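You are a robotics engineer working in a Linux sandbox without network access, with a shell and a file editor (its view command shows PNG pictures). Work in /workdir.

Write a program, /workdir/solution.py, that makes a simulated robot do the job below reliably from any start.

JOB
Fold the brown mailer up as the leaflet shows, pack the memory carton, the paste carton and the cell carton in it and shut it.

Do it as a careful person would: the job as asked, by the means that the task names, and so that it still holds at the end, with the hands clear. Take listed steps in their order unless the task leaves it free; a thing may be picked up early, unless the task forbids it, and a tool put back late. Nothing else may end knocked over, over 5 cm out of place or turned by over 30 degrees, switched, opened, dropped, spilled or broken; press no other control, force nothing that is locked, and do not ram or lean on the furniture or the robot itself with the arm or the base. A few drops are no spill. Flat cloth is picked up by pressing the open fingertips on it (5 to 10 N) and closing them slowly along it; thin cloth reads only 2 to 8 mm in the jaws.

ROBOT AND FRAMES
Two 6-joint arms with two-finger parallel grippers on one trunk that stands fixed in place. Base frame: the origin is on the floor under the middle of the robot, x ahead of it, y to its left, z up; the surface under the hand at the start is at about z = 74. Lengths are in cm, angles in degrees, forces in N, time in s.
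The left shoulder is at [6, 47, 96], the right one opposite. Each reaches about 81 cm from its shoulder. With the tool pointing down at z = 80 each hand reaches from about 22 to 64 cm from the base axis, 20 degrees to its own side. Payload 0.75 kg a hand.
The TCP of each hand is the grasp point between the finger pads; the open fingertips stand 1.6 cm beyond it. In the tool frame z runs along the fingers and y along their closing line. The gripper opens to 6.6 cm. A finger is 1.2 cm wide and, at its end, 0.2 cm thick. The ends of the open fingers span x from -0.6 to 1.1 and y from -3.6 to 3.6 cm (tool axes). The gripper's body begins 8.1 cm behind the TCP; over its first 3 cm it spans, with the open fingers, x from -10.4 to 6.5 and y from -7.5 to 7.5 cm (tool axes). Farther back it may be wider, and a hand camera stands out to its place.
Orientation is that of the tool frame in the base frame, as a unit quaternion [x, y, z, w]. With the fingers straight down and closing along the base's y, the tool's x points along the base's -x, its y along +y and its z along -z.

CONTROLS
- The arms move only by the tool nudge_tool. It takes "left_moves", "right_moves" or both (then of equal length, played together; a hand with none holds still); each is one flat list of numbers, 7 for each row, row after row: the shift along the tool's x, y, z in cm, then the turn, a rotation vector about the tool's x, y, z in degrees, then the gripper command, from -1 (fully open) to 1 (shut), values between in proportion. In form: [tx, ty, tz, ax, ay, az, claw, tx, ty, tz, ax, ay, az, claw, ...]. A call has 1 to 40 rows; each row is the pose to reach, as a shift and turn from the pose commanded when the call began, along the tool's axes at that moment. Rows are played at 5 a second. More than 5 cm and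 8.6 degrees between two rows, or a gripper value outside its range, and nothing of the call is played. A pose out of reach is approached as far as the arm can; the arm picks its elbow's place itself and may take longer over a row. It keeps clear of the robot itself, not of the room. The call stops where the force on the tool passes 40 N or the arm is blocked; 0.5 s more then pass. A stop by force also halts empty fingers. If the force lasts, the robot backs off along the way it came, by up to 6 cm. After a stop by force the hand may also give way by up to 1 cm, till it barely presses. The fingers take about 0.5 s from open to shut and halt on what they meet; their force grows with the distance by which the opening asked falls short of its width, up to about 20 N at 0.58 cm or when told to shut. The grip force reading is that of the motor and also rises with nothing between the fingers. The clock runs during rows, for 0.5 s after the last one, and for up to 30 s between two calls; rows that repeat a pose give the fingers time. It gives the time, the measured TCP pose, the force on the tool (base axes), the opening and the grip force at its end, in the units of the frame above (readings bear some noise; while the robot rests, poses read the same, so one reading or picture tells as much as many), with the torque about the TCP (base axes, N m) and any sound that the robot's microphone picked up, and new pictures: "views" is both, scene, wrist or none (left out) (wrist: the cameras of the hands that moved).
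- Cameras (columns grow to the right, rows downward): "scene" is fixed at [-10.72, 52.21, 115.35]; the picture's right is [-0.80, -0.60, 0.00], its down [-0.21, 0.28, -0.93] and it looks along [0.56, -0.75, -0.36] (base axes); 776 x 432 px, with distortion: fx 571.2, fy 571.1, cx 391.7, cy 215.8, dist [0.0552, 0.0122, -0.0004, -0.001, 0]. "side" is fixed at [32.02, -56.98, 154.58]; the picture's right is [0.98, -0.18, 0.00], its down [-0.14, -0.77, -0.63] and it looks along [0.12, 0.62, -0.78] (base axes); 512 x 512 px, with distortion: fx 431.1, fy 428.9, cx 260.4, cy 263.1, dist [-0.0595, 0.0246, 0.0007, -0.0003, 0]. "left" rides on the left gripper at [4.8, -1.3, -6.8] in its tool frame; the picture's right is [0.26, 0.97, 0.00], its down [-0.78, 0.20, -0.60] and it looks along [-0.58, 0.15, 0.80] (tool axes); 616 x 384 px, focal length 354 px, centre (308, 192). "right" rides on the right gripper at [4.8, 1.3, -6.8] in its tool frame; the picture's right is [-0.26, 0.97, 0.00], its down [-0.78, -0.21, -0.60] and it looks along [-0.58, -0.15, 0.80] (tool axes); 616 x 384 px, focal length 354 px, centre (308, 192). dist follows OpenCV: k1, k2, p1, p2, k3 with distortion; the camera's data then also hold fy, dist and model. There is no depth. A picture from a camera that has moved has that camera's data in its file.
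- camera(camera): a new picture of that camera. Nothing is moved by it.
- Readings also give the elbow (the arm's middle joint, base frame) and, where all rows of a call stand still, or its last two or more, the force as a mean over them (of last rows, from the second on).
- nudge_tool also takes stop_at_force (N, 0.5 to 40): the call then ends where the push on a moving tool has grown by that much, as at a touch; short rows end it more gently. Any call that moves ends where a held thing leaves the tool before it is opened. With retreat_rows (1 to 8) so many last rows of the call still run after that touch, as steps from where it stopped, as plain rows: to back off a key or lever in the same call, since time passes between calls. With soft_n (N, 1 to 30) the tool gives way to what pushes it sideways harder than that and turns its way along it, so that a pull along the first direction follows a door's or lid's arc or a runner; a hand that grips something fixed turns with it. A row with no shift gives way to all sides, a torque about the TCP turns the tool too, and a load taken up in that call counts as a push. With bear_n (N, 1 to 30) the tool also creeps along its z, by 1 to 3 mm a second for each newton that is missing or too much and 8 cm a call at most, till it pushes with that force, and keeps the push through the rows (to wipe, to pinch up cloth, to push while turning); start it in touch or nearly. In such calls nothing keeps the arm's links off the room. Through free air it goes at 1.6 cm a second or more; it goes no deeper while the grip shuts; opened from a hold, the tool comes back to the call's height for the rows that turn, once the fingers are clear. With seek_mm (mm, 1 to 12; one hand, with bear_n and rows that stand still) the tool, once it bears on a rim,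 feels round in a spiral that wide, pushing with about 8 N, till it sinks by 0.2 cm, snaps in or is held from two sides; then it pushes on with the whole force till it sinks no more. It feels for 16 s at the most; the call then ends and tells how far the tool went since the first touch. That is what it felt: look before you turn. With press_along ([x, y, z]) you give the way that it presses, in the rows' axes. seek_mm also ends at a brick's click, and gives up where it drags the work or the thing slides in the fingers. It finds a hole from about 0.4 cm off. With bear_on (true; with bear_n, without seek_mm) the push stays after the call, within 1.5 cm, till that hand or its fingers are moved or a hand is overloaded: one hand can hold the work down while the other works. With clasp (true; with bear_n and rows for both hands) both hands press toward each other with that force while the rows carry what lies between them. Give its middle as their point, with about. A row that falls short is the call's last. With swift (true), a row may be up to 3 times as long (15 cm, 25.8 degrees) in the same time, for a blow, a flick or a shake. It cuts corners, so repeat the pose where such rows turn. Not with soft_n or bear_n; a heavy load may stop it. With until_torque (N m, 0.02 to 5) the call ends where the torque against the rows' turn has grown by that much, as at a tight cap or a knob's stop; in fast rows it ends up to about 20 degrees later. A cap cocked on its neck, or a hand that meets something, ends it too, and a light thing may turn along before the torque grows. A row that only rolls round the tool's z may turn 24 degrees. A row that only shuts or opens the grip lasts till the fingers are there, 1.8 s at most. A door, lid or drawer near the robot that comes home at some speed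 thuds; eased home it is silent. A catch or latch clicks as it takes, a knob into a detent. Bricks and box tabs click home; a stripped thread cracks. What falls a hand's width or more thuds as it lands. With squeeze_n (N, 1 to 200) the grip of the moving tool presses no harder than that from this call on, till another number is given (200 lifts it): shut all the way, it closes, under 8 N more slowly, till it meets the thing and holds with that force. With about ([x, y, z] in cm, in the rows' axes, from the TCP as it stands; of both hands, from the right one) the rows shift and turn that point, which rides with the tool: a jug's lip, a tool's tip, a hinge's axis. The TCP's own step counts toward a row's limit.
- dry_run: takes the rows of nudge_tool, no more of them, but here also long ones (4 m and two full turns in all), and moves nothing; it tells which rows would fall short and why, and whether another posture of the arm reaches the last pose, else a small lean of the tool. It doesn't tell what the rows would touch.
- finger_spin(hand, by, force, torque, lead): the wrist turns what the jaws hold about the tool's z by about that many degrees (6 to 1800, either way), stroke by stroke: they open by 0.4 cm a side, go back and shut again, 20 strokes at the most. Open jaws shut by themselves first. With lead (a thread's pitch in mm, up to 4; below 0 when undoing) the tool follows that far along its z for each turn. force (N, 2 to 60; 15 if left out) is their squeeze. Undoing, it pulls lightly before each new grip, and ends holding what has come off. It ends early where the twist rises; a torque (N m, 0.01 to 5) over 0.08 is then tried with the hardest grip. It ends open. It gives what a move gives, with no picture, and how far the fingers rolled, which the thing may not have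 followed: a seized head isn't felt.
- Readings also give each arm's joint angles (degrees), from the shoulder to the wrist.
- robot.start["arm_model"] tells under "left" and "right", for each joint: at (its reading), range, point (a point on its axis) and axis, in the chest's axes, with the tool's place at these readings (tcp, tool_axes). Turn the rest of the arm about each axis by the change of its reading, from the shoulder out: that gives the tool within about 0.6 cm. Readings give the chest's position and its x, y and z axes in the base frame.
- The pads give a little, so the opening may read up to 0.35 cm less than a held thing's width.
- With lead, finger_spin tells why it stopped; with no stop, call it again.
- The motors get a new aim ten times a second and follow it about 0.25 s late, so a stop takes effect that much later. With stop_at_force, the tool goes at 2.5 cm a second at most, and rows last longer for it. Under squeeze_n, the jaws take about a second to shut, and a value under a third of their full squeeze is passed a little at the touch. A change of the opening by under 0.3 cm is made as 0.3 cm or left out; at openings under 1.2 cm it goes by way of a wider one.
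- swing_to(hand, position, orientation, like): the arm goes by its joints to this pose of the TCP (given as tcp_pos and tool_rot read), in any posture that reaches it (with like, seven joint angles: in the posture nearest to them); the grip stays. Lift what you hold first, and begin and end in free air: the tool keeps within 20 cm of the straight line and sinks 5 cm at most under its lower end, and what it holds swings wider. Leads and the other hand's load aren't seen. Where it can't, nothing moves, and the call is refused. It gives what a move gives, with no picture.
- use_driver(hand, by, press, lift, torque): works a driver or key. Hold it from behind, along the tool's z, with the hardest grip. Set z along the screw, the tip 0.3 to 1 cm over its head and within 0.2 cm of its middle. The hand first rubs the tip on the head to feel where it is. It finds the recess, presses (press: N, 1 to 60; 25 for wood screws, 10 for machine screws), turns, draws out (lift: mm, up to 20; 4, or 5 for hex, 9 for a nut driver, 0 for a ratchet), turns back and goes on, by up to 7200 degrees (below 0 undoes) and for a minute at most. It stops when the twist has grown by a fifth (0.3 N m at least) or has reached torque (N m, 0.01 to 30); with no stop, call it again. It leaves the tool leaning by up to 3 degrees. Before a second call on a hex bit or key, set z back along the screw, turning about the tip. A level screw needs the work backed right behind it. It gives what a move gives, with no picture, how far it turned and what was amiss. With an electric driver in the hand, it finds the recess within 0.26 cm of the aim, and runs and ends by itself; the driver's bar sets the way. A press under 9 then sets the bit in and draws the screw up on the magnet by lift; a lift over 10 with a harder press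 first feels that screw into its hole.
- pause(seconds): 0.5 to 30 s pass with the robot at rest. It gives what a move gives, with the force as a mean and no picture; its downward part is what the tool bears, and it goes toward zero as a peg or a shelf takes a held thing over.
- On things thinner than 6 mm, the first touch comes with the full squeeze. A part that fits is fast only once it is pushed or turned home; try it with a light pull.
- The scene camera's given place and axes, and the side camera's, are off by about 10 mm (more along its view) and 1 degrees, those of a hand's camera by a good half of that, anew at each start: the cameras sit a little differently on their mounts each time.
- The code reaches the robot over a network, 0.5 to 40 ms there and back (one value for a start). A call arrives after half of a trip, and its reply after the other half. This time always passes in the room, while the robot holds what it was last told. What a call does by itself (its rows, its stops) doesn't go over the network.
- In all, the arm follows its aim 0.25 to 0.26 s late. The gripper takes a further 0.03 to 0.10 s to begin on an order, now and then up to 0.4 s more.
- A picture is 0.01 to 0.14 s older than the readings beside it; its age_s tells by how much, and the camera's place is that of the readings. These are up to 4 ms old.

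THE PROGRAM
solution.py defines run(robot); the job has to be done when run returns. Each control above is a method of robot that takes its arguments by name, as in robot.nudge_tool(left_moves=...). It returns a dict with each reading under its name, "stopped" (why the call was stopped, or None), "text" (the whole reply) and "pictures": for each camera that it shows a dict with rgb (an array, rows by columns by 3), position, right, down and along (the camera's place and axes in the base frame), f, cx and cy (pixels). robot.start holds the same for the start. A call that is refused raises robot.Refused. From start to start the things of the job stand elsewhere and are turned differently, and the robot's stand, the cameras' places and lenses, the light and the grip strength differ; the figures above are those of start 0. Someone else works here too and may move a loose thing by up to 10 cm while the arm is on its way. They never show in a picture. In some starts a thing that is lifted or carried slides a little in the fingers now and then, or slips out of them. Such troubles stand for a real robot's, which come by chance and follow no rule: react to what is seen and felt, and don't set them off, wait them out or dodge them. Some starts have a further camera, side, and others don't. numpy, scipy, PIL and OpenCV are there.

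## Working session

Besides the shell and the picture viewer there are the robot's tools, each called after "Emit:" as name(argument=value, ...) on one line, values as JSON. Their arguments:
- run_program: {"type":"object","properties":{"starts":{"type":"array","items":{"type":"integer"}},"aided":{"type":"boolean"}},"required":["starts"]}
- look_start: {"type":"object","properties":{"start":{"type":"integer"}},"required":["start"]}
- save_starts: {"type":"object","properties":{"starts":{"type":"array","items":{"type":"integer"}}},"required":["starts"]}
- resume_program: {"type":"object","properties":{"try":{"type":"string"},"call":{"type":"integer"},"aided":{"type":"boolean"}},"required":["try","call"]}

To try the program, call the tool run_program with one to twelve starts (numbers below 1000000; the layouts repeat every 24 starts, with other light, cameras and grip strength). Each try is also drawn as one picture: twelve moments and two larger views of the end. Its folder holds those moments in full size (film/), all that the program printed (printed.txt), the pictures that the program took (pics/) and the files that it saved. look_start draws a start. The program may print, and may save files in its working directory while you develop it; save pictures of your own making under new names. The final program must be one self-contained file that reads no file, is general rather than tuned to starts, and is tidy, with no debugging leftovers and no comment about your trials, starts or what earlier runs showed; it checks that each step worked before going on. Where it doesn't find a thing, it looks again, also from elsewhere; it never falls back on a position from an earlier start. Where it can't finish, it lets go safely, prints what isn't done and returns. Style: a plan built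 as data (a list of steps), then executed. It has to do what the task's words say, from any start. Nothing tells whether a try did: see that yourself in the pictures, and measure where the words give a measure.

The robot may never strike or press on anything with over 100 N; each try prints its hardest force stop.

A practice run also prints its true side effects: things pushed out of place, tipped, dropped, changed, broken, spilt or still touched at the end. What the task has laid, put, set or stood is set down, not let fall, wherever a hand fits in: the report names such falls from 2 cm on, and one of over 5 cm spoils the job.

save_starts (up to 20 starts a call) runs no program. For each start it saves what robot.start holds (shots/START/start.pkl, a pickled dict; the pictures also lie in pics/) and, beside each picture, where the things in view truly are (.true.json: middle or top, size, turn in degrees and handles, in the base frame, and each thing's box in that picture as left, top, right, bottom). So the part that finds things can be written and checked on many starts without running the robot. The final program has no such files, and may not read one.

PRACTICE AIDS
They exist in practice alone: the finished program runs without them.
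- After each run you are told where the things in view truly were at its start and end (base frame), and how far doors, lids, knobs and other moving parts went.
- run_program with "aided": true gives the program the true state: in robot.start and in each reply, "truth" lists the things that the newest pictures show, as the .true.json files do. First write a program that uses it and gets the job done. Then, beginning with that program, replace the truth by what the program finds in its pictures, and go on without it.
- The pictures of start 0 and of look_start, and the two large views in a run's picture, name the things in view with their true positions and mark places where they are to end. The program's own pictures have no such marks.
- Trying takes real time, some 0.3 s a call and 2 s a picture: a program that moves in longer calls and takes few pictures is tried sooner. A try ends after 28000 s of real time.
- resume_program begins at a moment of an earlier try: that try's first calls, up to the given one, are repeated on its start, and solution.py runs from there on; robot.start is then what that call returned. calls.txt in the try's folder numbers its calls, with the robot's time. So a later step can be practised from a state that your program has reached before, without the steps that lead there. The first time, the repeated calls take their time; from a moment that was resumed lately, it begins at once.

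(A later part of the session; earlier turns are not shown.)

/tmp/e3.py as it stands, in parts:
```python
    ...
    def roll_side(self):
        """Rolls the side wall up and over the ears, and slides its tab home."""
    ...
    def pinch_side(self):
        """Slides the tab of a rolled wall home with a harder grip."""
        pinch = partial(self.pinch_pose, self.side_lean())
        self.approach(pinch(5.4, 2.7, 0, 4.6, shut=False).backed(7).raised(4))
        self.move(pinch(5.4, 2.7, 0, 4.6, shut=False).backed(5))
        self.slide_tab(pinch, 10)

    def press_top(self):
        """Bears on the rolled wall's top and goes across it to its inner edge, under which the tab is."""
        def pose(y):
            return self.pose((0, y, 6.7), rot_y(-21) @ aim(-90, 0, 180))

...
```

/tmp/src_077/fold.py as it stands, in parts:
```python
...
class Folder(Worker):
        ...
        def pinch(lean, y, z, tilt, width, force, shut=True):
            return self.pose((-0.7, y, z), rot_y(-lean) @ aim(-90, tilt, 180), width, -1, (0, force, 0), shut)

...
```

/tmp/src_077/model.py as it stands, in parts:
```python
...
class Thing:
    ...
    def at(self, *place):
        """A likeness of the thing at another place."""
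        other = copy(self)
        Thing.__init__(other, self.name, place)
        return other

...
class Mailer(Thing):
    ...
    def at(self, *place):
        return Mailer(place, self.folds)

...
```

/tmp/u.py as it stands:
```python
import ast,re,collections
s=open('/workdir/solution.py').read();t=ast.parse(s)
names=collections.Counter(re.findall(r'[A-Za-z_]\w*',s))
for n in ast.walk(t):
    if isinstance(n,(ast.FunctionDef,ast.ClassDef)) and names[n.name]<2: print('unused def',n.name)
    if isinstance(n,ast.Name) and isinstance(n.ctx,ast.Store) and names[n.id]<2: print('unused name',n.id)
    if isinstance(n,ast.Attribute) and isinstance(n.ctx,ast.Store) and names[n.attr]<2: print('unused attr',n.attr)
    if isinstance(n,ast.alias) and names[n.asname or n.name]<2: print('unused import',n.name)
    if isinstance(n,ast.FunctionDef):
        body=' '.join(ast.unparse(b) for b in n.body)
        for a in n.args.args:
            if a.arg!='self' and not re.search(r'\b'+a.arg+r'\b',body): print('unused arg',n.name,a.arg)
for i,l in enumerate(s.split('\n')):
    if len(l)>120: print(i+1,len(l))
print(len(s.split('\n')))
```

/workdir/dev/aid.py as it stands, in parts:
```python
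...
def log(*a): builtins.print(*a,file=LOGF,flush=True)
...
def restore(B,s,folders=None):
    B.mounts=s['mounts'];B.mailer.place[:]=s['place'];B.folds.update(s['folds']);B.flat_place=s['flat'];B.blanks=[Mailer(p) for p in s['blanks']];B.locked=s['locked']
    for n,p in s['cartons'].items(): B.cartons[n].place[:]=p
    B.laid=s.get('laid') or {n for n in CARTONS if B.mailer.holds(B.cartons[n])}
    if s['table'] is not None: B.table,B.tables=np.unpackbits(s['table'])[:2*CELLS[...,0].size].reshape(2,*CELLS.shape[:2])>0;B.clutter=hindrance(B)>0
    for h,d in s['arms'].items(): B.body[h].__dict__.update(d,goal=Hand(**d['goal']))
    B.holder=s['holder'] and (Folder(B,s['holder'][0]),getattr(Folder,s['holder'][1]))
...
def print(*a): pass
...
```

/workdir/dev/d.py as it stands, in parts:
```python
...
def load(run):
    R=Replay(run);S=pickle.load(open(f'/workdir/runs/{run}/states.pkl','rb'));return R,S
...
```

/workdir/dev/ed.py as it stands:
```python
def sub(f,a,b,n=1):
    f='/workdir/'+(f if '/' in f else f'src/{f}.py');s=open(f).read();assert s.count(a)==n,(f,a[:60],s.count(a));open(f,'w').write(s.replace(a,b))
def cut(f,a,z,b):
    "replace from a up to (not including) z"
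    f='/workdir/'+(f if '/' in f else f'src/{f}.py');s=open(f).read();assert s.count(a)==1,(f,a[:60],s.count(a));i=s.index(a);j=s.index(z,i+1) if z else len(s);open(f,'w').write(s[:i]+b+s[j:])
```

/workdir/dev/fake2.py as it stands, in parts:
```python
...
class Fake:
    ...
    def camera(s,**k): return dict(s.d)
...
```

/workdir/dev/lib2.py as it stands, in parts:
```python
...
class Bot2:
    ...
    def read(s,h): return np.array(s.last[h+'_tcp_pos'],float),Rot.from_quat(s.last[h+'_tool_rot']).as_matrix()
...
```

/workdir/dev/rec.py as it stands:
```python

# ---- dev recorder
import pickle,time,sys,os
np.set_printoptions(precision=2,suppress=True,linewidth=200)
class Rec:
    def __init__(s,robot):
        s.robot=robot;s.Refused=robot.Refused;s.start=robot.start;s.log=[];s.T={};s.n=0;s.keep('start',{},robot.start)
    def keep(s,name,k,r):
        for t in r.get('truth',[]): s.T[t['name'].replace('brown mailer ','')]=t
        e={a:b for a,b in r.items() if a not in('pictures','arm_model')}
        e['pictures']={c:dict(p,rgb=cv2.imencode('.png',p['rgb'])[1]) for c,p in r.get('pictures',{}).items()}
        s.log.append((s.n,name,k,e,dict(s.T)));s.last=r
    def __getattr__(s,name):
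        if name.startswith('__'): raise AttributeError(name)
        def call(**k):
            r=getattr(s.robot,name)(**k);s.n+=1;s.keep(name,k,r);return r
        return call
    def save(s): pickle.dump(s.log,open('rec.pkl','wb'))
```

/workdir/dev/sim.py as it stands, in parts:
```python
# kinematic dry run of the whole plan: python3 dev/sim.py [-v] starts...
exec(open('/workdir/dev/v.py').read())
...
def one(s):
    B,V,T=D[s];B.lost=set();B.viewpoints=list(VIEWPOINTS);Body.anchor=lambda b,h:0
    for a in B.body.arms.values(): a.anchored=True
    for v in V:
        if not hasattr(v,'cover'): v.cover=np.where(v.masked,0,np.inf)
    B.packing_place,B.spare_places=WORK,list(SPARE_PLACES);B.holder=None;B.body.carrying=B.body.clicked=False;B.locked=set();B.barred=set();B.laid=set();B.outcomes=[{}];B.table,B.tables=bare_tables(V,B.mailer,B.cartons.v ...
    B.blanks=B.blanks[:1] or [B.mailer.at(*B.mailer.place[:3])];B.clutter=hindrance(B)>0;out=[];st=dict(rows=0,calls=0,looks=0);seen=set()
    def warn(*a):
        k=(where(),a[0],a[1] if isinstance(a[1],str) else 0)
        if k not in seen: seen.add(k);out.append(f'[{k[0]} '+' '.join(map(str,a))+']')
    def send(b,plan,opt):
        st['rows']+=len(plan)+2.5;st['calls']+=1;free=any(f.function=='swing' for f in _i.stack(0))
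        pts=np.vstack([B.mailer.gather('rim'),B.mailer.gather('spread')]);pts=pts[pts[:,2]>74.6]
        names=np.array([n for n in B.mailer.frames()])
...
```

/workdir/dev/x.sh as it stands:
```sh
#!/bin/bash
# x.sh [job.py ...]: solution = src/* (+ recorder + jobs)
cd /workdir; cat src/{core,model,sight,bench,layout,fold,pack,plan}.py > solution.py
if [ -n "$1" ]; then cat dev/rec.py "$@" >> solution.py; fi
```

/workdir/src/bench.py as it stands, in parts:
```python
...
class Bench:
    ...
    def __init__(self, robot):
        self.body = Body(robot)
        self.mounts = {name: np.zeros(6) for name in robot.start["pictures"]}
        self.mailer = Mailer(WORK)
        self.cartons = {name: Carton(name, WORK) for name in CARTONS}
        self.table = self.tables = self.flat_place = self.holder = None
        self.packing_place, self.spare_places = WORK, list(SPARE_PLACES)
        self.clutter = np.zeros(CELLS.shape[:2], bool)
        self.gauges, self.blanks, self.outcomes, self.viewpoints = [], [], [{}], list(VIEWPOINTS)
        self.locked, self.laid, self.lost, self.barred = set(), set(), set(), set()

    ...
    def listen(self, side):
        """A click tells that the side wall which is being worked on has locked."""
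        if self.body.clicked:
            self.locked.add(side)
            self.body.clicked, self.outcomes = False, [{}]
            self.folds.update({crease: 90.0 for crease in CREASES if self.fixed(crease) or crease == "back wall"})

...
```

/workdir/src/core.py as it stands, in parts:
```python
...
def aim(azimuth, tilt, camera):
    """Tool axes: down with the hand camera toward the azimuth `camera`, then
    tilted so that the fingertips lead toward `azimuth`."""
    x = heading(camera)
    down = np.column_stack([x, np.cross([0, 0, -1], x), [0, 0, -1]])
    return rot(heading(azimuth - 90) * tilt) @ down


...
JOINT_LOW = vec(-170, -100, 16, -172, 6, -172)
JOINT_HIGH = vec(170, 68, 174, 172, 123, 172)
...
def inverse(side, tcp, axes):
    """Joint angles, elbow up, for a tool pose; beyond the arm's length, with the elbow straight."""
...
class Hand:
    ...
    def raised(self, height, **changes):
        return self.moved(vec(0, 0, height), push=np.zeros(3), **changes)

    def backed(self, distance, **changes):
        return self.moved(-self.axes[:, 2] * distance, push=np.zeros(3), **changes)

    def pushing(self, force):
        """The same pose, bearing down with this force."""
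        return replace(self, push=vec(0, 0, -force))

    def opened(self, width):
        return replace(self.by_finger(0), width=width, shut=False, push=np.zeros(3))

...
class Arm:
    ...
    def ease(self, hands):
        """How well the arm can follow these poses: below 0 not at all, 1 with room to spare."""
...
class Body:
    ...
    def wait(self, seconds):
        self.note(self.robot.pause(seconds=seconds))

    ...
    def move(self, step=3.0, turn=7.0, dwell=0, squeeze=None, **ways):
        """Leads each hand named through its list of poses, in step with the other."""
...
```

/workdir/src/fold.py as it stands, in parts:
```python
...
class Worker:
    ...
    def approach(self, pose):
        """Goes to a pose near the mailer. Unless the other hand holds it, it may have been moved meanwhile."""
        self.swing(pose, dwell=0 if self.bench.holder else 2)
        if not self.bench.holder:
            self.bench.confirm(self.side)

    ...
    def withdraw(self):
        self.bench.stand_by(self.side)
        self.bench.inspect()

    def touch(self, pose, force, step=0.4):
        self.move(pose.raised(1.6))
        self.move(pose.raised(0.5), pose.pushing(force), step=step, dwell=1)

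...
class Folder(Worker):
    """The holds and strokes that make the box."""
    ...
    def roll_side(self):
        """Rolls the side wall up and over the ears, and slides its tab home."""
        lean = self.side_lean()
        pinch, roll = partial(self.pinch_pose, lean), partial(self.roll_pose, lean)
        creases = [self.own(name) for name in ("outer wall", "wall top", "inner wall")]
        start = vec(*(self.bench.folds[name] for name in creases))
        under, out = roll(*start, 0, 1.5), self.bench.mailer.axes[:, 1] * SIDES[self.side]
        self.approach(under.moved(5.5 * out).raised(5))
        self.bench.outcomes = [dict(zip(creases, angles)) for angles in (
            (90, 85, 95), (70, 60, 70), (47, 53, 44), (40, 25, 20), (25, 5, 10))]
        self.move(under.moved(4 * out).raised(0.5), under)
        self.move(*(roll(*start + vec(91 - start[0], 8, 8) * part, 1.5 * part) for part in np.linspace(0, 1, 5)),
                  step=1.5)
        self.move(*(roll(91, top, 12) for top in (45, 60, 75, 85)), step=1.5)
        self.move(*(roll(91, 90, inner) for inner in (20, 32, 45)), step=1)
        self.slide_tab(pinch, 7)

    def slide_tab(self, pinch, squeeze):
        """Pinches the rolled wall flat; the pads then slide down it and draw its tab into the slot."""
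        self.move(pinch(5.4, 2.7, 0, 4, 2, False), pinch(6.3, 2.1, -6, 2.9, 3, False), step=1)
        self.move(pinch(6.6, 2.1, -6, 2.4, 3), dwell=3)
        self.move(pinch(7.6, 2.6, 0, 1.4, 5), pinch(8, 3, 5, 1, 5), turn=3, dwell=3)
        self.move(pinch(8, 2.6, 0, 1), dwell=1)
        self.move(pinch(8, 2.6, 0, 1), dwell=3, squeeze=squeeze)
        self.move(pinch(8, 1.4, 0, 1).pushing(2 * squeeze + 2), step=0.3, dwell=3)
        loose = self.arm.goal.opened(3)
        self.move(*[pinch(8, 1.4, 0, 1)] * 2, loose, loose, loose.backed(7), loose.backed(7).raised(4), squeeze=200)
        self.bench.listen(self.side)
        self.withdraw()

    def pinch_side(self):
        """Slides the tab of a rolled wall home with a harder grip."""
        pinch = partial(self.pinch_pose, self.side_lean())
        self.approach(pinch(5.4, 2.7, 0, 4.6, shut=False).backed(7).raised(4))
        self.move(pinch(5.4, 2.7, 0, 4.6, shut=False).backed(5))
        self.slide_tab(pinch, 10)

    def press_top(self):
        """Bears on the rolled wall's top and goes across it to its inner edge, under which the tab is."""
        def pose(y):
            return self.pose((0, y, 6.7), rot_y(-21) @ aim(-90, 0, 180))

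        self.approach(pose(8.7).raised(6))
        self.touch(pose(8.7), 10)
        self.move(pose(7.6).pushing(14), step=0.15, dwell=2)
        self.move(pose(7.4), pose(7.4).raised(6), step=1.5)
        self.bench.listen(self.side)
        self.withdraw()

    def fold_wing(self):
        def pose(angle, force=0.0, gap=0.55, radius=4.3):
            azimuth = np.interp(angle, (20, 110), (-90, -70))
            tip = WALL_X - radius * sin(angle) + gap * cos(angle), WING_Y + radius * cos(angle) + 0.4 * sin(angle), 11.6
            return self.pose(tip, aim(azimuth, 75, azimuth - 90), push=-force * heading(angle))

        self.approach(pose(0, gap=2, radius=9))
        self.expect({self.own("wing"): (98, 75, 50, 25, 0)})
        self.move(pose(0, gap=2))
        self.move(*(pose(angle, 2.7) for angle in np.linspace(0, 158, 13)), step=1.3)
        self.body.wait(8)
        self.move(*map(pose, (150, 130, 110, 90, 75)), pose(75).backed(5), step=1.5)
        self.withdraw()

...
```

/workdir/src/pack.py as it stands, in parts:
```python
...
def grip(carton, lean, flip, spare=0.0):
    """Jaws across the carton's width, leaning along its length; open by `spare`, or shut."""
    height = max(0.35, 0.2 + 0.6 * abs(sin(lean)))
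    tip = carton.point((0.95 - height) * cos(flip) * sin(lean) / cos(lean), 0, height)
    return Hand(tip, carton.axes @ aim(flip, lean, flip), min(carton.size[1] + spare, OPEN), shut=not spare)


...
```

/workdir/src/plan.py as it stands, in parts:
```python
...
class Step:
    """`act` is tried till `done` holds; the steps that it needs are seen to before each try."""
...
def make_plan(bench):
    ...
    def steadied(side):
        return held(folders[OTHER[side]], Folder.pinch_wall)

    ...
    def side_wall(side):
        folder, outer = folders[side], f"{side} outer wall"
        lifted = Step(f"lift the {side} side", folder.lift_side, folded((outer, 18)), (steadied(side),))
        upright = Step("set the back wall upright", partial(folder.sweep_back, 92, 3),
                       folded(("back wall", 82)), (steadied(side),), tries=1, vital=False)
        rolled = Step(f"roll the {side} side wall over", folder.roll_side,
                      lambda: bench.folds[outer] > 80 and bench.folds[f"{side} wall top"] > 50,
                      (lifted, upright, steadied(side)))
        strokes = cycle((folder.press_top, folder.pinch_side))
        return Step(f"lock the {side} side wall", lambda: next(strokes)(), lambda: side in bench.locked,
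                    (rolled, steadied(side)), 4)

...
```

Emit:
resume_program(try="078_start227", call=341, aided=true)

```text
start 227: the program ran to its end; ended at 691 s after 15 calls; force stops 0; side effects: wj mailer front is still touched; picture: runs/080_start227/film.png
truly, at the start (base frame, cm): brown mailer middle [45.0, -25.1, 74.1], turned -153.0 degrees; memory carton middle [25.7, -5.9, 74.8], turned 119.0 degrees; brown mailer inside top [45.2, -25.5, 74.3], turned -153.0 degrees; paste carton middle [36.5, 3.0, 74.9], turned -98.0 degrees; cell carton middle [48.9, -0.4, 74.8], turned 79.0 degrees; brown mailer right back ear middle [39.1, -37.2, 74.1], turned to 0.0 degrees (shut 90.0, open 0.0); brown mailer right lid wing middle [43.4, -44.3, 74.1], turned to 0.0 degrees (shut 90.0, open 0.0); brown mailer back wall middle [48.7, -32.5, 74.1], turned to -0.0 degrees (shut 90.0, open 0.0); brown mailer right outer wall middle [34.3, -30.5, 74.1], turned to -0.0 degrees (shut 90.0, open 0.0); brown mailer lid middle [52.4, -39.8, 74.1], turned to -0.0 degrees (shut 90.0, open 0.0); brown mailer right wall top middle [31.2, -32.1, 74.1], turned to -0.0 degrees (shut 90.0, open 0.0); brown mailer right inner wall middle [28.1, -33.6, 74.1], turned to -0.0 degrees (shut 90.0, open 0.0); brown mailer tuck flap middle [55.9, -46.7, 74.1], turned to -0.0 degrees (shut 90.0, open 0.0); brown mailer right front ear middle [31.7, -22.6, 74.1], turned to -0.0 degrees (shut 90.0, open 0.0); brown mailer left back ear middle [58.3, -27.6, 74.1], turned to 0.0 degrees (shut 90.0, open 0.0); brown mailer left lid wing middle [61.3, -35.3, 74.1], turned to 0.0 degrees (shut 90.0, open 0.0)
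truly, at the end (base frame, cm): brown mailer middle [40.9, -9.3, 74.2], turned -94.0 degrees; memory carton middle [29.2, -43.7, 74.8], turned 179.0 degrees; brown mailer inside top [41.3, -9.3, 74.3], turned -94.0 degrees; paste carton middle [26.7, 1.6, 74.9], turned -118.0 degrees; cell carton middle [68.4, -45.5, 74.8], turned 38.0 degrees; brown mailer front wall middle [35.7, -8.9, 77.3], turned to 88.4 degrees (shut 90.0, open 0.0); brown mailer left front ear middle [38.6, -1.0, 77.2], turned to 100.5 degrees (shut 90.0, open 0.0); brown mailer left back ear middle [44.6, -1.1, 77.2], turned to 91.6 degrees (shut 90.0, open 0.0); brown mailer left outer wall middle [41.9, 2.7, 74.2], turned to 0.7 degrees (shut 90.0, open 0.0); brown mailer back wall middle [46.2, -9.7, 77.3], turned to 88.3 degrees (shut 90.0, open 0.0); brown mailer lid middle [46.5, -9.7, 85.4], turned to -1.5 degrees (shut 90.0, open 0.0); brown mailer right inner wall middle [40.3, -17.4, 77.5], turned to 99.3 degrees (shut 90.0, open 0.0); brown mailer right wall top middle [40.3, -17.8, 80.5], turned to 79.9 degrees (shut 90.0, open 0.0); brown mailer right outer wall middle [40.3, -18.1, 77.3], turned to 89.6 degrees (shut 90.0, open 0.0); brown mailer left lid wing middle [47.3, 0.3, 85.4], turned to 0.1 degrees (shut 90.0, open 0.0); brown mailer left wall top middle [42.1, 6.2, 74.2], turned to 0.8 degrees (shut 90.0, open 0.0)
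truly, parts that move: brown mailer right back ear turns from 90 (shut) to 0 (open) degrees: 0 at the start, 0 to 90 on the way, 89.4 at the end; brown mailer right lid wing turns from 90 (shut) to 0 (open) degrees: 0 at the start, 0 to 1.2 on the way, 1.2 at the end; brown mailer back wall turns from 90 (shut) to 0 (open) degrees: -0 at the start, -0 to 88.3 on the way, 88.3 at the end; brown mailer right outer wall turns from 90 (shut) to 0 (open) degrees: -0 at the start, -0 to 90.4 on the way, 89.6 at the end; brown mailer lid turns from 90 (shut) to 0 (open) degrees: -0 at the start, -1.5 to 0.2 on the way, -1.5 at the end; brown mailer right wall top turns from 90 (shut) to 0 (open) degrees: -0 at the start, -0 to 81 on the way, 79.9 at the end; brown mailer right inner wall turns from 90 (shut) to 0 (open) degrees: -0 at the start, -0 to 114.6 on the way, 99.3 at the end; brown mailer tuck flap turns from 90 (shut) to 0 (open) degrees: -0 at the start, -0 to -0 on the way, -0 at the end
END
```

```bash
cd /workdir && cat runs/080_start227/log.txt | cut -c1-200; python3 dev/d.py 080_start227 342 356 | cut -c1-200
```

```text
  #350 heard: click 
  #356 t691 cpu0.9 M[40.9,-9.3,-4.0] e[-0.3,0.1,-0.4] FW=88 BW=88 LFE=100 LBE=92 RFE=89 ROW=90 RWT=80(+10) RIW=99(-9) 
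#356 END
#342 M41.4,-9.0,-3 RBE=89 BW=87 ROW=90 RWT=78 RIW=101 RFE=89 LBE=92 FW=87 LFE=100 
#343 M41.4,-9.0,-3 |r17 w4.6 [-3.2,-5.4,13.1] [-3.3,-10.0,13.1] F[-4,-5,1] 
#344 M41.4,-9.0,-3 |r2 w4.6 [-2.5,-5.3,7.3] [-2.5,-9.9,7.3] F[1,1,4] 
#345 M41.4,-9.0,-3 |r7 w2.9 [-0.1,-7.7,1.9] [-0.3,-10.5,2.2] F[-4,-6,2] 
#346 M41.2,-9.2,-4,t1 RIW=104 |r4 w0.9 [-0.2,-7.9,2.0] [-0.2,-8.8,2.1] F[-2,-1,2] 
#347 M40.7,-9.6,-6,t1 RWT=65 RIW=115 |r7 w0.9 [-0.2,-7.9,2.3] [-0.1,-8.8,2.2] F[3,16,-14] 
#348 M40.9,-9.4,-4,t1 RWT=68 RIW=112 |r2 w0.8 [-0.2,-7.9,2.3] [-0.2,-8.8,2.3] F[-5,-7,2] 
#349 M41.0,-9.4,-4,t1 |r4 w0.9 [-0.3,-7.9,2.2] [-0.3,-8.7,2.3] F[-5,-8,1] 
#350 M40.8,-9.4,-5 RWT=81 RIW=99 |r8 w0.9 [-0.7,-7.9,0.4] [-0.7,-8.8,0.4] F[6,7,15] heard: click 
#351 M40.9,-9.3,-4 |r13 w3.0 [-2.7,-6.8,11.9] [-2.6,-9.8,11.9] F[0,2,-6] 
#352 M40.9,-9.3,-4 |r20 w6.6 [-4.3,-19.9,19.3] [0.2,-24.0,16.9] F[9,2,-3] 
```

```bash
cd /workdir && cat > /tmp/slide.py <<'EOF'
def slide_tab(self, pinch, squeeze):
    self.move(pinch(5.4, 2.7, 0, 4, 2, False), pinch(6.3, 2.1, -6, 2.9, 3, False), step=1)
    self.move(pinch(6.6, 2.1, -6, 2.4, 3), dwell=3)
    self.move(pinch(7.6, 2.6, 0, 1.4, 5), pinch(8, 3, 5, 1, 5), turn=3, dwell=3)
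    for S,tilt,out in VARIANTS:
        self.move(pinch(8, 3.2, 0, 1), dwell=1,squeeze=3)
        self.move(pinch(8, 3.2, 0, 1), dwell=3, squeeze=S)
        self.move(pinch(8, 2.2, tilt, 1,out).pushing(2 * S + 2), step=0.3, turn=1.5,dwell=3)
        log(S,tilt,out,self.body.clicked,self.arm.force,[ (n,self.body.robot.T[n]['now']) for n in ('right wall top','back wall','front wall')])
        self.body.robot.camera(camera='side');log([ (n,self.body.robot.T[n]['now']) for n in ('right wall top','back wall','front wall')])
        if self.body.clicked: break
    loose = self.arm.goal.opened(3)
    self.move(*[pinch(8, 1.4, 0, 1)] * 2, loose, loose, loose.backed(7), loose.backed(7).raised(4), squeeze=200)
    self.bench.listen(self.side)
    self.withdraw()
Folder.slide_tab=slide_tab
EOF
cat > /tmp/cfg.py <<'EOF'
RESUME=('078_start227',324)
VARIANTS=[(7,0,0),(7,-7,0),(13,0,0)]
def job(B): Folder(B,'right').roll_side()
EOF
dev/x.sh /tmp/cfg.py dev/aid.py /tmp/slide.py
```

```text
(no output)
```

Emit:
resume_program(try="078_start227", call=324, aided=true)

```text
start 227: the program ran to its end; ended at 656 s after 19 calls; force stops 0; side effects: wj mailer front is still touched; picture: runs/081_start227/film.png
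truly, at the start (base frame, cm): brown mailer middle [45.0, -25.1, 74.1], turned -153.0 degrees; memory carton middle [25.7, -5.9, 74.8], turned 119.0 degrees; brown mailer inside top [45.2, -25.5, 74.3], turned -153.0 degrees; paste carton middle [36.5, 3.0, 74.9], turned -98.0 degrees; cell carton middle [48.9, -0.4, 74.8], turned 79.0 degrees; brown mailer right back ear middle [39.1, -37.2, 74.1], turned to 0.0 degrees (shut 90.0, open 0.0); brown mailer right lid wing middle [43.4, -44.3, 74.1], turned to 0.0 degrees (shut 90.0, open 0.0); brown mailer back wall middle [48.7, -32.5, 74.1], turned to -0.0 degrees (shut 90.0, open 0.0); brown mailer right outer wall middle [34.3, -30.5, 74.1], turned to -0.0 degrees (shut 90.0, open 0.0); brown mailer lid middle [52.4, -39.8, 74.1], turned to -0.0 degrees (shut 90.0, open 0.0); brown mailer right wall top middle [31.2, -32.1, 74.1], turned to -0.0 degrees (shut 90.0, open 0.0); brown mailer right inner wall middle [28.1, -33.6, 74.1], turned to -0.0 degrees (shut 90.0, open 0.0); brown mailer tuck flap middle [55.9, -46.7, 74.1], turned to -0.0 degrees (shut 90.0, open 0.0); brown mailer right front ear middle [31.7, -22.6, 74.1], turned to -0.0 degrees (shut 90.0, open 0.0); brown mailer left back ear middle [58.3, -27.6, 74.1], turned to 0.0 degrees (shut 90.0, open 0.0); brown mailer left lid wing middle [61.3, -35.3, 74.1], turned to 0.0 degrees (shut 90.0, open 0.0)
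truly, at the end (base frame, cm): brown mailer middle [41.4, -8.9, 74.2], turned -93.0 degrees; memory carton middle [29.2, -43.7, 74.8], turned 179.0 degrees; brown mailer inside top [41.8, -8.9, 74.3], turned -93.0 degrees; paste carton middle [26.7, 1.6, 74.9], turned -118.0 degrees; cell carton middle [68.4, -45.5, 74.8], turned 38.0 degrees; brown mailer front wall middle [36.2, -8.7, 77.3], turned to 88.9 degrees (shut 90.0, open 0.0); brown mailer left front ear middle [38.8, -0.7, 77.2], turned to 100.5 degrees (shut 90.0, open 0.0); brown mailer left back ear middle [44.8, -0.7, 77.3], turned to 91.7 degrees (shut 90.0, open 0.0); brown mailer left outer wall middle [42.0, 3.1, 74.2], turned to 0.8 degrees (shut 90.0, open 0.0); brown mailer back wall middle [46.6, -9.2, 77.4], turned to 88.3 degrees (shut 90.0, open 0.0); brown mailer lid middle [46.9, -9.2, 85.5], turned to -0.9 degrees (shut 90.0, open 0.0); brown mailer right inner wall middle [41.0, -17.1, 77.5], turned to 97.3 degrees (shut 90.0, open 0.0); brown mailer right wall top middle [40.9, -17.4, 80.5], turned to 82.0 degrees (shut 90.0, open 0.0); brown mailer left lid wing middle [47.4, 0.8, 85.5], turned to 0.1 degrees (shut 90.0, open 0.0); brown mailer right outer wall middle [41.0, -17.8, 77.4], turned to 89.6 degrees (shut 90.0, open 0.0); brown mailer left wall top middle [42.2, 6.5, 74.3], turned to 0.9 degrees (shut 90.0, open 0.0)
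truly, parts that move: brown mailer right back ear turns from 90 (shut) to 0 (open) degrees: 0 at the start, -24.3 to 149.3 on the way, 89.4 at the end; brown mailer right lid wing turns from 90 (shut) to 0 (open) degrees: 0 at the start, 0 to 1.3 on the way, 1.3 at the end; brown mailer back wall turns from 90 (shut) to 0 (open) degrees: -0 at the start, -0 to 92.7 on the way, 88.3 at the end; brown mailer right outer wall turns from 90 (shut) to 0 (open) degrees: -0 at the start, -0 to 90.4 on the way, 89.6 at the end; brown mailer lid turns from 90 (shut) to 0 (open) degrees: -0 at the start, -0.9 to 12.5 on the way, -0.9 at the end; brown mailer right wall top turns from 90 (shut) to 0 (open) degrees: -0 at the start, -0 to 97.9 on the way, 82 at the end; brown mailer right inner wall turns from 90 (shut) to 0 (open) degrees: -0 at the start, -0 to 114.8 on the way, 97.3 at the end; brown mailer tuck flap turns from 90 (shut) to 0 (open) degrees: -0 at the start, -0 to 0.2 on the way, 0.2 at the end
END
```

```bash
cd /workdir && cat runs/081_start227/log.txt | cut -c1-200; python3 dev/d.py 081_start227 326 356 | cut -c1-200
```

```text
  #336 heard: click 
7 0 0 True [ 5.8  4.7 11.5] [('right wall top', 82.8), ('back wall', 87.5), ('front wall', 87.4)]
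[('right wall top', 82.8), ('back wall', 87.5), ('front wall', 87.4)]
  #343 t656 cpu1.3 M[41.4,-8.9,-3.0] e[-0.3,0.1,0.1] tilt1 FW=89 BW=88 LFE=100 LBE=92 ROW=90 RWT=82(+8) RIW=97(-7) 
#343 END
#326 M41.5,-8.7,-2 RBE=88 BW=87 ROW=26 RWT=11 RIW=8 RFE=92 LBE=92 FW=89 LFE=100 |r10 w0.0 [-1.0,-23.8,9.5] F[2,0,4] 
#327 M41.5,-8.7,-2 |r4 w0.0 [-0.8,-18.3,4.5] F[-5,-1,4] 
#328 M41.5,-8.7,-2 ROW=85 RWT=18 RIW=12 |r9 w0.0 [-1.1,-7.8,10.4] F[-1,-1,-2] 
#329 M41.5,-8.7,-2 ROW=88 RWT=84 RIW=21 |r5 w6.0 [-1.0,-4.4,5.9] [-0.5,-10.2,4.3] F[-6,-5,2] 
#330 M41.5,-8.7,-2 RWT=90 RIW=53 RFE=89 |r3 w4.4 [-0.8,-5.5,3.4] [-0.7,-10.0,3.0] F[-5,-4,4] 
#331 M41.5,-8.7,-2 RWT=98 RIW=63 |r3 w3.0 [-0.5,-6.6,2.4] [-0.6,-9.5,2.7] F[-6,-3,6] 
#332 M41.6,-8.7,-2 ROW=90 RWT=69 RIW=111 |r4 w0.9 [-0.5,-8.0,2.5] [-0.6,-8.9,2.6] F[-4,-1,9] 
#333 M41.2,-9.2,-5 RWT=65 RIW=115 |r7 w0.9 [-0.5,-7.9,2.6] [-0.5,-8.8,2.5] F[4,18,-11] 
#334 M41.3,-9.1,-3,t2 |r2 w0.9 [-0.6,-7.9,2.9] [-0.6,-8.8,2.9] F[-6,-8,1] 
#335 M41.4,-9.1,-3,t2 RWT=67 RIW=113 |r4 w0.9 [-0.7,-7.9,2.8] [-0.7,-8.8,2.9] F[-6,-8,0] 
#336 M41.3,-9.1,-4 RWT=83 RIW=98 |r7 w0.9 [-0.9,-7.9,1.3] [-0.9,-8.8,1.3] F[5,5,12] heard: click 
#338 M41.4,-8.9,-3,t1 |r12 w3.0 [-3.0,-6.9,12.6] [-3.0,-9.9,12.6] F[1,1,-7] 
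#339 M41.4,-8.9,-3,t1 |r20 w6.6 [-5.1,-20.2,19.3] [-0.7,-24.4,16.8] F[8,3,-2] 
```

```bash
cd /workdir && cat > /tmp/cfg.py <<'EOF'
RESUME=('078_start227',341)
VARIANTS=[(13,0,0)]
def job(B): Folder(B,'right').pinch_side()
EOF
dev/x.sh /tmp/cfg.py dev/aid.py /tmp/slide.py
```

```text
(no output)
```

Emit:
resume_program(try="078_start227", call=341, aided=true)

```text
start 227: the program ran to its end; ended at 692 s after 16 calls; force stops 0; side effects: wj mailer front is still touched; picture: runs/082_start227/film.png
truly, at the start (base frame, cm): brown mailer middle [45.0, -25.1, 74.1], turned -153.0 degrees; memory carton middle [25.7, -5.9, 74.8], turned 119.0 degrees; brown mailer inside top [45.2, -25.5, 74.3], turned -153.0 degrees; paste carton middle [36.5, 3.0, 74.9], turned -98.0 degrees; cell carton middle [48.9, -0.4, 74.8], turned 79.0 degrees; brown mailer right back ear middle [39.1, -37.2, 74.1], turned to 0.0 degrees (shut 90.0, open 0.0); brown mailer right lid wing middle [43.4, -44.3, 74.1], turned to 0.0 degrees (shut 90.0, open 0.0); brown mailer back wall middle [48.7, -32.5, 74.1], turned to -0.0 degrees (shut 90.0, open 0.0); brown mailer right outer wall middle [34.3, -30.5, 74.1], turned to -0.0 degrees (shut 90.0, open 0.0); brown mailer lid middle [52.4, -39.8, 74.1], turned to -0.0 degrees (shut 90.0, open 0.0); brown mailer right wall top middle [31.2, -32.1, 74.1], turned to -0.0 degrees (shut 90.0, open 0.0); brown mailer right inner wall middle [28.1, -33.6, 74.1], turned to -0.0 degrees (shut 90.0, open 0.0); brown mailer tuck flap middle [55.9, -46.7, 74.1], turned to -0.0 degrees (shut 90.0, open 0.0); brown mailer right front ear middle [31.7, -22.6, 74.1], turned to -0.0 degrees (shut 90.0, open 0.0); brown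 mailer left back ear middle [58.3, -27.6, 74.1], turned to 0.0 degrees (shut 90.0, open 0.0); brown mailer left lid wing middle [61.3, -35.3, 74.1], turned to 0.0 degrees (shut 90.0, open 0.0)
truly, at the end (base frame, cm): brown mailer middle [41.0, -9.2, 74.2], turned -94.0 degrees; memory carton middle [29.2, -43.7, 74.8], turned 179.0 degrees; brown mailer inside top [41.4, -9.3, 74.3], turned -94.0 degrees; paste carton middle [26.7, 1.6, 74.9], turned -118.0 degrees; cell carton middle [68.4, -45.5, 74.8], turned 38.0 degrees; brown mailer front wall middle [35.7, -8.9, 77.3], turned to 88.3 degrees (shut 90.0, open 0.0); brown mailer left front ear middle [38.5, -1.0, 77.2], turned to 100.5 degrees (shut 90.0, open 0.0); brown mailer left back ear middle [44.8, -1.1, 77.4], turned to 91.6 degrees (shut 90.0, open 0.0); brown mailer left outer wall middle [41.8, 2.7, 74.2], turned to 0.8 degrees (shut 90.0, open 0.0); brown mailer back wall middle [46.4, -9.6, 77.3], turned to 84.1 degrees (shut 90.0, open 0.0); brown mailer right inner wall middle [40.4, -17.4, 77.5], turned to 101.8 degrees (shut 90.0, open 0.0); brown mailer right wall top middle [40.3, -17.7, 80.5], turned to 77.4 degrees (shut 90.0, open 0.0); brown mailer lid middle [47.3, -9.7, 85.4], turned to -0.8 degrees (shut 90.0, open 0.0); brown mailer right outer wall middle [40.3, -18.1, 77.3], turned to 89.7 degrees (shut 90.0, open 0.0); brown mailer left wall top middle [42.1, 6.2, 74.2], turned to 0.8 degrees (shut 90.0, open 0.0); brown mailer left lid wing middle [48.0, 0.3, 85.4], turned to 0.1 degrees (shut 90.0, open 0.0)
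truly, parts that move: brown mailer right back ear turns from 90 (shut) to 0 (open) degrees: 0 at the start, 0 to 90 on the way, 89.4 at the end; brown mailer right lid wing turns from 90 (shut) to 0 (open) degrees: 0 at the start, 0 to 1.2 on the way, 1.2 at the end; brown mailer back wall turns from 90 (shut) to 0 (open) degrees: -0 at the start, -0 to 86.8 on the way, 84.1 at the end; brown mailer right outer wall turns from 90 (shut) to 0 (open) degrees: -0 at the start, -0 to 90.4 on the way, 89.7 at the end; brown mailer lid turns from 90 (shut) to 0 (open) degrees: -0 at the start, -0.8 to 0.2 on the way, -0.8 at the end; brown mailer right wall top turns from 90 (shut) to 0 (open) degrees: -0 at the start, -0 to 79.1 on the way, 77.4 at the end; brown mailer right inner wall turns from 90 (shut) to 0 (open) degrees: -0 at the start, -0 to 114.1 on the way, 101.8 at the end; brown mailer tuck flap turns from 90 (shut) to 0 (open) degrees: -0 at the start, -0 to -0 on the way, -0 at the end
END
```

```bash
cd /workdir && cat runs/082_start227/log.txt | cut -c1-200; python3 dev/d.py 082_start227 346 352 | cut -c1-200
```

```text
13 0 0 False [ 8.8  8.6 20.4] [('right wall top', 79.1), ('back wall', 84.2), ('front wall', 88.6)]
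[('right wall top', 79.1), ('back wall', 84.2), ('front wall', 88.6)]
  #357 t692 cpu1.0 M[41.0,-9.2,-4.0] e[-0.3,0.0,-0.1] FW=88 BW=84 LFE=100 LBE=92 RFE=89(+4) ROW=90 RWT=77(+7) RIW=102(-8) 
#357 END
#346 M41.2,-9.2,-5,t1 RBE=90 BW=86 ROW=90 RWT=77 RIW=104 RFE=90 LBE=92 FW=88 LFE=100 |r4 w0.9 [0.1,-7.9,2.0] [0.1,-8.8,2.1] F[-2,0,1] 
#347 M40.7,-9.6,-6,t1 RWT=66 RIW=114 |r7 w0.9 [-0.1,-7.9,2.3] [-0.0,-8.8,2.2] F[4,17,-14] 
#348 M40.9,-9.5,-5,t3 BW=84 FW=90 LOW=2 |r2 w1.0 [-0.1,-7.8,2.9] [-0.1,-8.7,2.9] F[-4,-7,0] 
#349 M40.9,-9.5,-4,t3 |r4 w0.9 [-0.2,-7.8,2.8] [-0.2,-8.7,2.8] F[-5,-7,1] 
#350 M40.6,-9.5,-6 RWT=79 RIW=101 |r9 w0.9 [-0.4,-7.9,1.2] [-0.4,-8.7,1.2] F[8,9,20] 
#352 M41.0,-9.3,-4 RWT=77 FW=88 |r14 w3.0 [-2.7,-6.7,12.7] [-2.6,-9.8,12.7] F[1,1,-7] 
```

```bash
cd /workdir && python3 - <<'EOF'
exec(open('/workdir/dev/ed.py').read())
cut('fold','    def press_top(self):','    def fold_wing(self):','''    def press_top(self):
        """Lays both fingers across the rolled wall and bears on its inner edge, under which the tab is."""
        top = self.pose((-0.7, 7.1, 6.9), aim(-90, 50, -90), 4)
        self.approach(top.backed(5).raised(3))
        self.touch(top, 16)
        self.body.wait(2)
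        self.move(top.raised(1), top.backed(5).raised(3))
        self.bench.listen(self.side)
        self.withdraw()

''')
EOF
cat > /tmp/cfg.py <<'EOF'
RESUME=('078_start227',341)
def job(B): Folder(B,'right').press_top()
EOF
dev/x.sh /tmp/cfg.py dev/aid.py
```

```text
(no output)
```

Emit:
resume_program(try="078_start227", call=341, aided=true)

```text
start 227: the program ran to its end; ended at 690 s after 11 calls; force stops 0; side effects: wj mailer front is still touched; picture: runs/083_start227/film.png
truly, at the start (base frame, cm): brown mailer middle [45.0, -25.1, 74.1], turned -153.0 degrees; memory carton middle [25.7, -5.9, 74.8], turned 119.0 degrees; brown mailer inside top [45.2, -25.5, 74.3], turned -153.0 degrees; paste carton middle [36.5, 3.0, 74.9], turned -98.0 degrees; cell carton middle [48.9, -0.4, 74.8], turned 79.0 degrees; brown mailer right back ear middle [39.1, -37.2, 74.1], turned to 0.0 degrees (shut 90.0, open 0.0); brown mailer right lid wing middle [43.4, -44.3, 74.1], turned to 0.0 degrees (shut 90.0, open 0.0); brown mailer back wall middle [48.7, -32.5, 74.1], turned to -0.0 degrees (shut 90.0, open 0.0); brown mailer right outer wall middle [34.3, -30.5, 74.1], turned to -0.0 degrees (shut 90.0, open 0.0); brown mailer lid middle [52.4, -39.8, 74.1], turned to -0.0 degrees (shut 90.0, open 0.0); brown mailer right wall top middle [31.2, -32.1, 74.1], turned to -0.0 degrees (shut 90.0, open 0.0); brown mailer right inner wall middle [28.1, -33.6, 74.1], turned to -0.0 degrees (shut 90.0, open 0.0); brown mailer tuck flap middle [55.9, -46.7, 74.1], turned to -0.0 degrees (shut 90.0, open 0.0); brown mailer right front ear middle [31.7, -22.6, 74.1], turned to -0.0 degrees (shut 90.0, open 0.0); brown mailer left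 back ear middle [58.3, -27.6, 74.1], turned to 0.0 degrees (shut 90.0, open 0.0); brown mailer left lid wing middle [61.3, -35.3, 74.1], turned to 0.0 degrees (shut 90.0, open 0.0)
truly, at the end (base frame, cm): brown mailer middle [41.4, -9.0, 74.2], turned -93.0 degrees; memory carton middle [29.2, -43.7, 74.8], turned 179.0 degrees; brown mailer inside top [41.8, -9.0, 74.3], turned -93.0 degrees; paste carton middle [26.7, 1.6, 74.9], turned -118.0 degrees; cell carton middle [68.4, -45.5, 74.8], turned 38.0 degrees; brown mailer front wall middle [36.2, -8.7, 77.3], turned to 88.3 degrees (shut 90.0, open 0.0); brown mailer left front ear middle [38.8, -0.7, 77.2], turned to 100.5 degrees (shut 90.0, open 0.0); brown mailer left back ear middle [44.8, -0.7, 77.2], turned to 91.7 degrees (shut 90.0, open 0.0); brown mailer left outer wall middle [42.1, 3.0, 74.2], turned to 0.5 degrees (shut 90.0, open 0.0); brown mailer back wall middle [46.6, -9.3, 77.3], turned to 88.3 degrees (shut 90.0, open 0.0); brown mailer lid middle [46.9, -9.3, 85.4], turned to 0.1 degrees (shut 90.0, open 0.0); brown mailer right inner wall middle [40.9, -17.1, 77.3], turned to 84.5 degrees (shut 90.0, open 0.0); brown mailer right wall top middle [40.9, -17.5, 80.4], turned to 94.9 degrees (shut 90.0, open 0.0); brown mailer left lid wing middle [47.4, 0.7, 85.4], turned to 0.1 degrees (shut 90.0, open 0.0); brown mailer right outer wall middle [40.9, -17.8, 77.3], turned to 89.6 degrees (shut 90.0, open 0.0); brown mailer left wall top middle [42.3, 6.5, 74.2], turned to 0.8 degrees (shut 90.0, open 0.0)
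truly, parts that move: brown mailer right back ear turns from 90 (shut) to 0 (open) degrees: 0 at the start, 0 to 89.4 on the way, 89.4 at the end; brown mailer right lid wing turns from 90 (shut) to 0 (open) degrees: 0 at the start, 0 to 1.2 on the way, 0.2 at the end; brown mailer back wall turns from 90 (shut) to 0 (open) degrees: -0 at the start, -0 to 88.3 on the way, 88.3 at the end; brown mailer right outer wall turns from 90 (shut) to 0 (open) degrees: -0 at the start, -0 to 89.6 on the way, 89.6 at the end; brown mailer lid turns from 90 (shut) to 0 (open) degrees: -0 at the start, -0 to 0.2 on the way, 0.1 at the end; brown mailer right wall top turns from 90 (shut) to 0 (open) degrees: -0 at the start, -0 to 95.4 on the way, 94.9 at the end; brown mailer right inner wall turns from 90 (shut) to 0 (open) degrees: -0 at the start, -0 to 101 on the way, 84.5 at the end; brown mailer tuck flap turns from 90 (shut) to 0 (open) degrees: -0 at the start, -0 to -0 on the way, -0 at the end
END
```

```bash
cd /workdir && cat runs/083_start227/log.txt | cut -c1-200; python3 dev/d.py 083_start227 342 352 | cut -c1-200
```

```text
  #345 heard: click 
  #352 t690 cpu0.8 M[41.4,-9.0,-3.0] e[-0.3,0.1,-0.1] FW=88 BW=88 LFE=100 LBE=92 RFE=89 ROW=90 RWT=95(-5) RIW=84(+6) 
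#352 END
#342 M41.4,-9.0,-3 RBE=89 BW=87 ROW=90 RWT=78 RIW=101 RFE=89 LBE=92 FW=87 LFE=100 
#343 M41.4,-9.0,-3 |r30 w4.0 [1.4,-11.0,13.2] [-2.6,-11.0,13.1] F[1,-1,3] 
#344 M41.4,-9.0,-3 |r2 w4.0 [1.3,-7.2,8.5] [-2.7,-7.2,8.5] F[-5,-3,3] 
#345 M41.4,-9.0,-3 RWT=95 RIW=84 |r8 w3.9 [1.1,-7.4,6.5] [-2.8,-7.4,6.5] F[2,9,23] heard: click 
#346 M41.4,-9.0,-3 
#347 M41.4,-9.0,-3 |r7 w4.0 [1.3,-10.9,13.1] [-2.7,-10.9,13.1] F[8,4,-5] 
#348 M41.4,-9.0,-3 |r33 w6.6 [-5.1,-20.1,19.3] [-0.7,-24.3,16.9] F[3,1,-6] 
```

```bash
cd /workdir && python3 - <<'EOF'
exec(open('/workdir/dev/ed.py').read())
sub('fold','self.slide_tab(pinch, 7)','self.slide_tab(pinch)')
sub('fold','self.slide_tab(pinch, 10)','self.slide_tab(pinch)')
sub('fold','def slide_tab(self, pinch, squeeze):','def slide_tab(self, pinch):')
sub('fold','dwell=3, squeeze=squeeze)','dwell=3, squeeze=7)')
sub('fold','.pushing(2 * squeeze + 2), step=0.3','.pushing(16), step=0.3')
sub('fold','"""Slides the tab of a rolled wall home with a harder grip."""','"""Takes hold of a rolled wall again whose tab has missed the slot."""')
sub('fold','''        self.move(top.raised(1), top.backed(5).raised(3))
        self.bench.listen(self.side)
''','''        self.move(top.raised(1), top.backed(5).raised(3))
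        self.bench.listen(self.side)
        self.bench.seated |= self.bench.locked & {self.side}
''')
sub('bench','self.locked, self.laid, self.lost, self.barred = set(), set(), set(), set()','self.locked, self.seated, self.laid, self.lost, self.barred = set(), set(), set(), set(), set()')
sub('plan','''        return Step(f"lock the {side} side wall", lambda: next(strokes)(), lambda: side in bench.locked,
                    (rolled, steadied(side)), 4)''','''        return Step(f"press the {side} side wall home", lambda: next(strokes)(), lambda: side in bench.seated,
                    (rolled, steadied(side)), 5)''')
sub('dev/sim.py',"B.locked=set();","B.locked=set();B.seated=set();")
sub('dev/aid.py',"B.locked=s['locked']","B.locked=s['locked'];B.seated=set(B.locked)")
EOF
export OMP_NUM_THREADS=1; python3 dev/sim.py -v r107 r109 r0 r20 2>&1 | tail; dev/x.sh; python3 /tmp/u.py
```

```text
r107 [ 40. -10.] 858s 330c 209p cpu42 rcarry:m(15,0)>[29,-44,180] lcarry:p(15,180)>[26,3,63] lcarry:c(45,0)>[62,6,318] rpack:m(15,0) rpack:p(12,180) lcarry:c(35,0)>[36,6,358] [make_first/carry/leave ease left -0.1] rpack:c(15,0) [<genexpr>/pinch_wall/approach near right 0.7] [shut_lid/release/let_go/loosen ARMS 2.2] [shut_lid/push_lid/view_profile near right 0.2] 
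r109 [ 41. -10.] 824s 313c 200p cpu40 rcarry:m(15,180)>[68,-38,170] rcarry:p(45,0)>[65,-45,-11] rcarry:c(15,0)>[56,-48,93] rpack:m(15,180) rpack:p(15,0) rpack:c(15,0) [shut_lid/release/let_go/loosen ARMS 2.2] [shut_lid/push_lid/view_profile near right 0.2] 
r0 [ 37.5 -10. ] 945s 374c 215p cpu50 lslide:c30>[48,3,1] lcarry:m(15,180)>[54,12,81] lcarry:p(15,0)>[30,10,269] rcarry:p(15,180)>[64,-26,249] lcarry:c(25,0)>[64,16,-39] lcarry:m(15,180)>[38,8,81] rpack:m(15,0) rpack:p(15,180) lcarry:c(25,0)>[38,9,-99] rpack:c(15,180) [shut_lid/release/let_go/loosen ARMS 2.2] [shut_lid/push_lid/view_profile near right 0.2] 
r20 [ 41. -10.] 854s 337c 198p cpu39 lcarry:m(15,0)>[42,22,189] lcarry:c(15,180)>[54,9,106] lcarry:m(15,0)>[35,9,209] rpack:m(15,180) lcarry:p(45,180)>[40,6,191] rpack:p(15,180) lcarry:c(15,180)>[38,8,206] rpack:c(15,180) [shut_lid/release/let_go/loosen ARMS 2.2] [shut_lid/push_lid/view_profile near right 0.2] 
unused def __getitem__
unused def __call__
2279
```

```bash
cd /workdir && sed -n '1,110p' src/core.py | grep -n -E "BASE_EDGE|HAND_BALLS|JOINT_|GRIPPER_BOXES|HAND_CORNERS" -A1 | head -40; cat > /tmp/q.py <<'EOF'
exec(open('/workdir/dev/v.py').read())
B,V=pickle.load(open('/tmp/SV.pkl','rb'))[107];A=B.body['left'];c=B.cartons['cell'].at(36,6,358);h=grip(c,35,0,2.2)
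for n,p in (('h',h),('b3',h.backed(3)),('b4r',h.backed(4).raised(4.5)),('r9',h.raised(9))):
    print(n,round(A.ease([p]),2),(inverse('left',p.tcp-A.shift,p.axes)-A.offset).round(0))
print(JOINT_LOW,JOINT_HIGH)
EOF
python3 /tmp/q.py
```

```text
106:JOINT_LOW = vec(-170, -100, 16, -172, 6, -172)
107:JOINT_HIGH = vec(170, 68, 174, 172, 123, 172)
108:JOINT_ROOM = vec(20, 6, 14, 50, 14, 25)
109:JOINT_STIFFNESS = vec(43, 265, 227, 10, 37, 10.4)
110:JOINT_SAG = vec(0, 2.37, 1.49, 7.45, 2.58, 0)
h 0.51 [ 66.  41.  98. -54.  36. -74.]
b3 -0.35 [ 68.  37. 100. -52.  38. -75.]
b4r 0.98 [ 68.  30. 101. -46.  43. -82.]
r9 1.0 [ 66.  30.  98. -44.  43. -87.]
[-170. -100.   16. -172.    6. -172.] [170.  68. 174. 172. 123. 172.]
```

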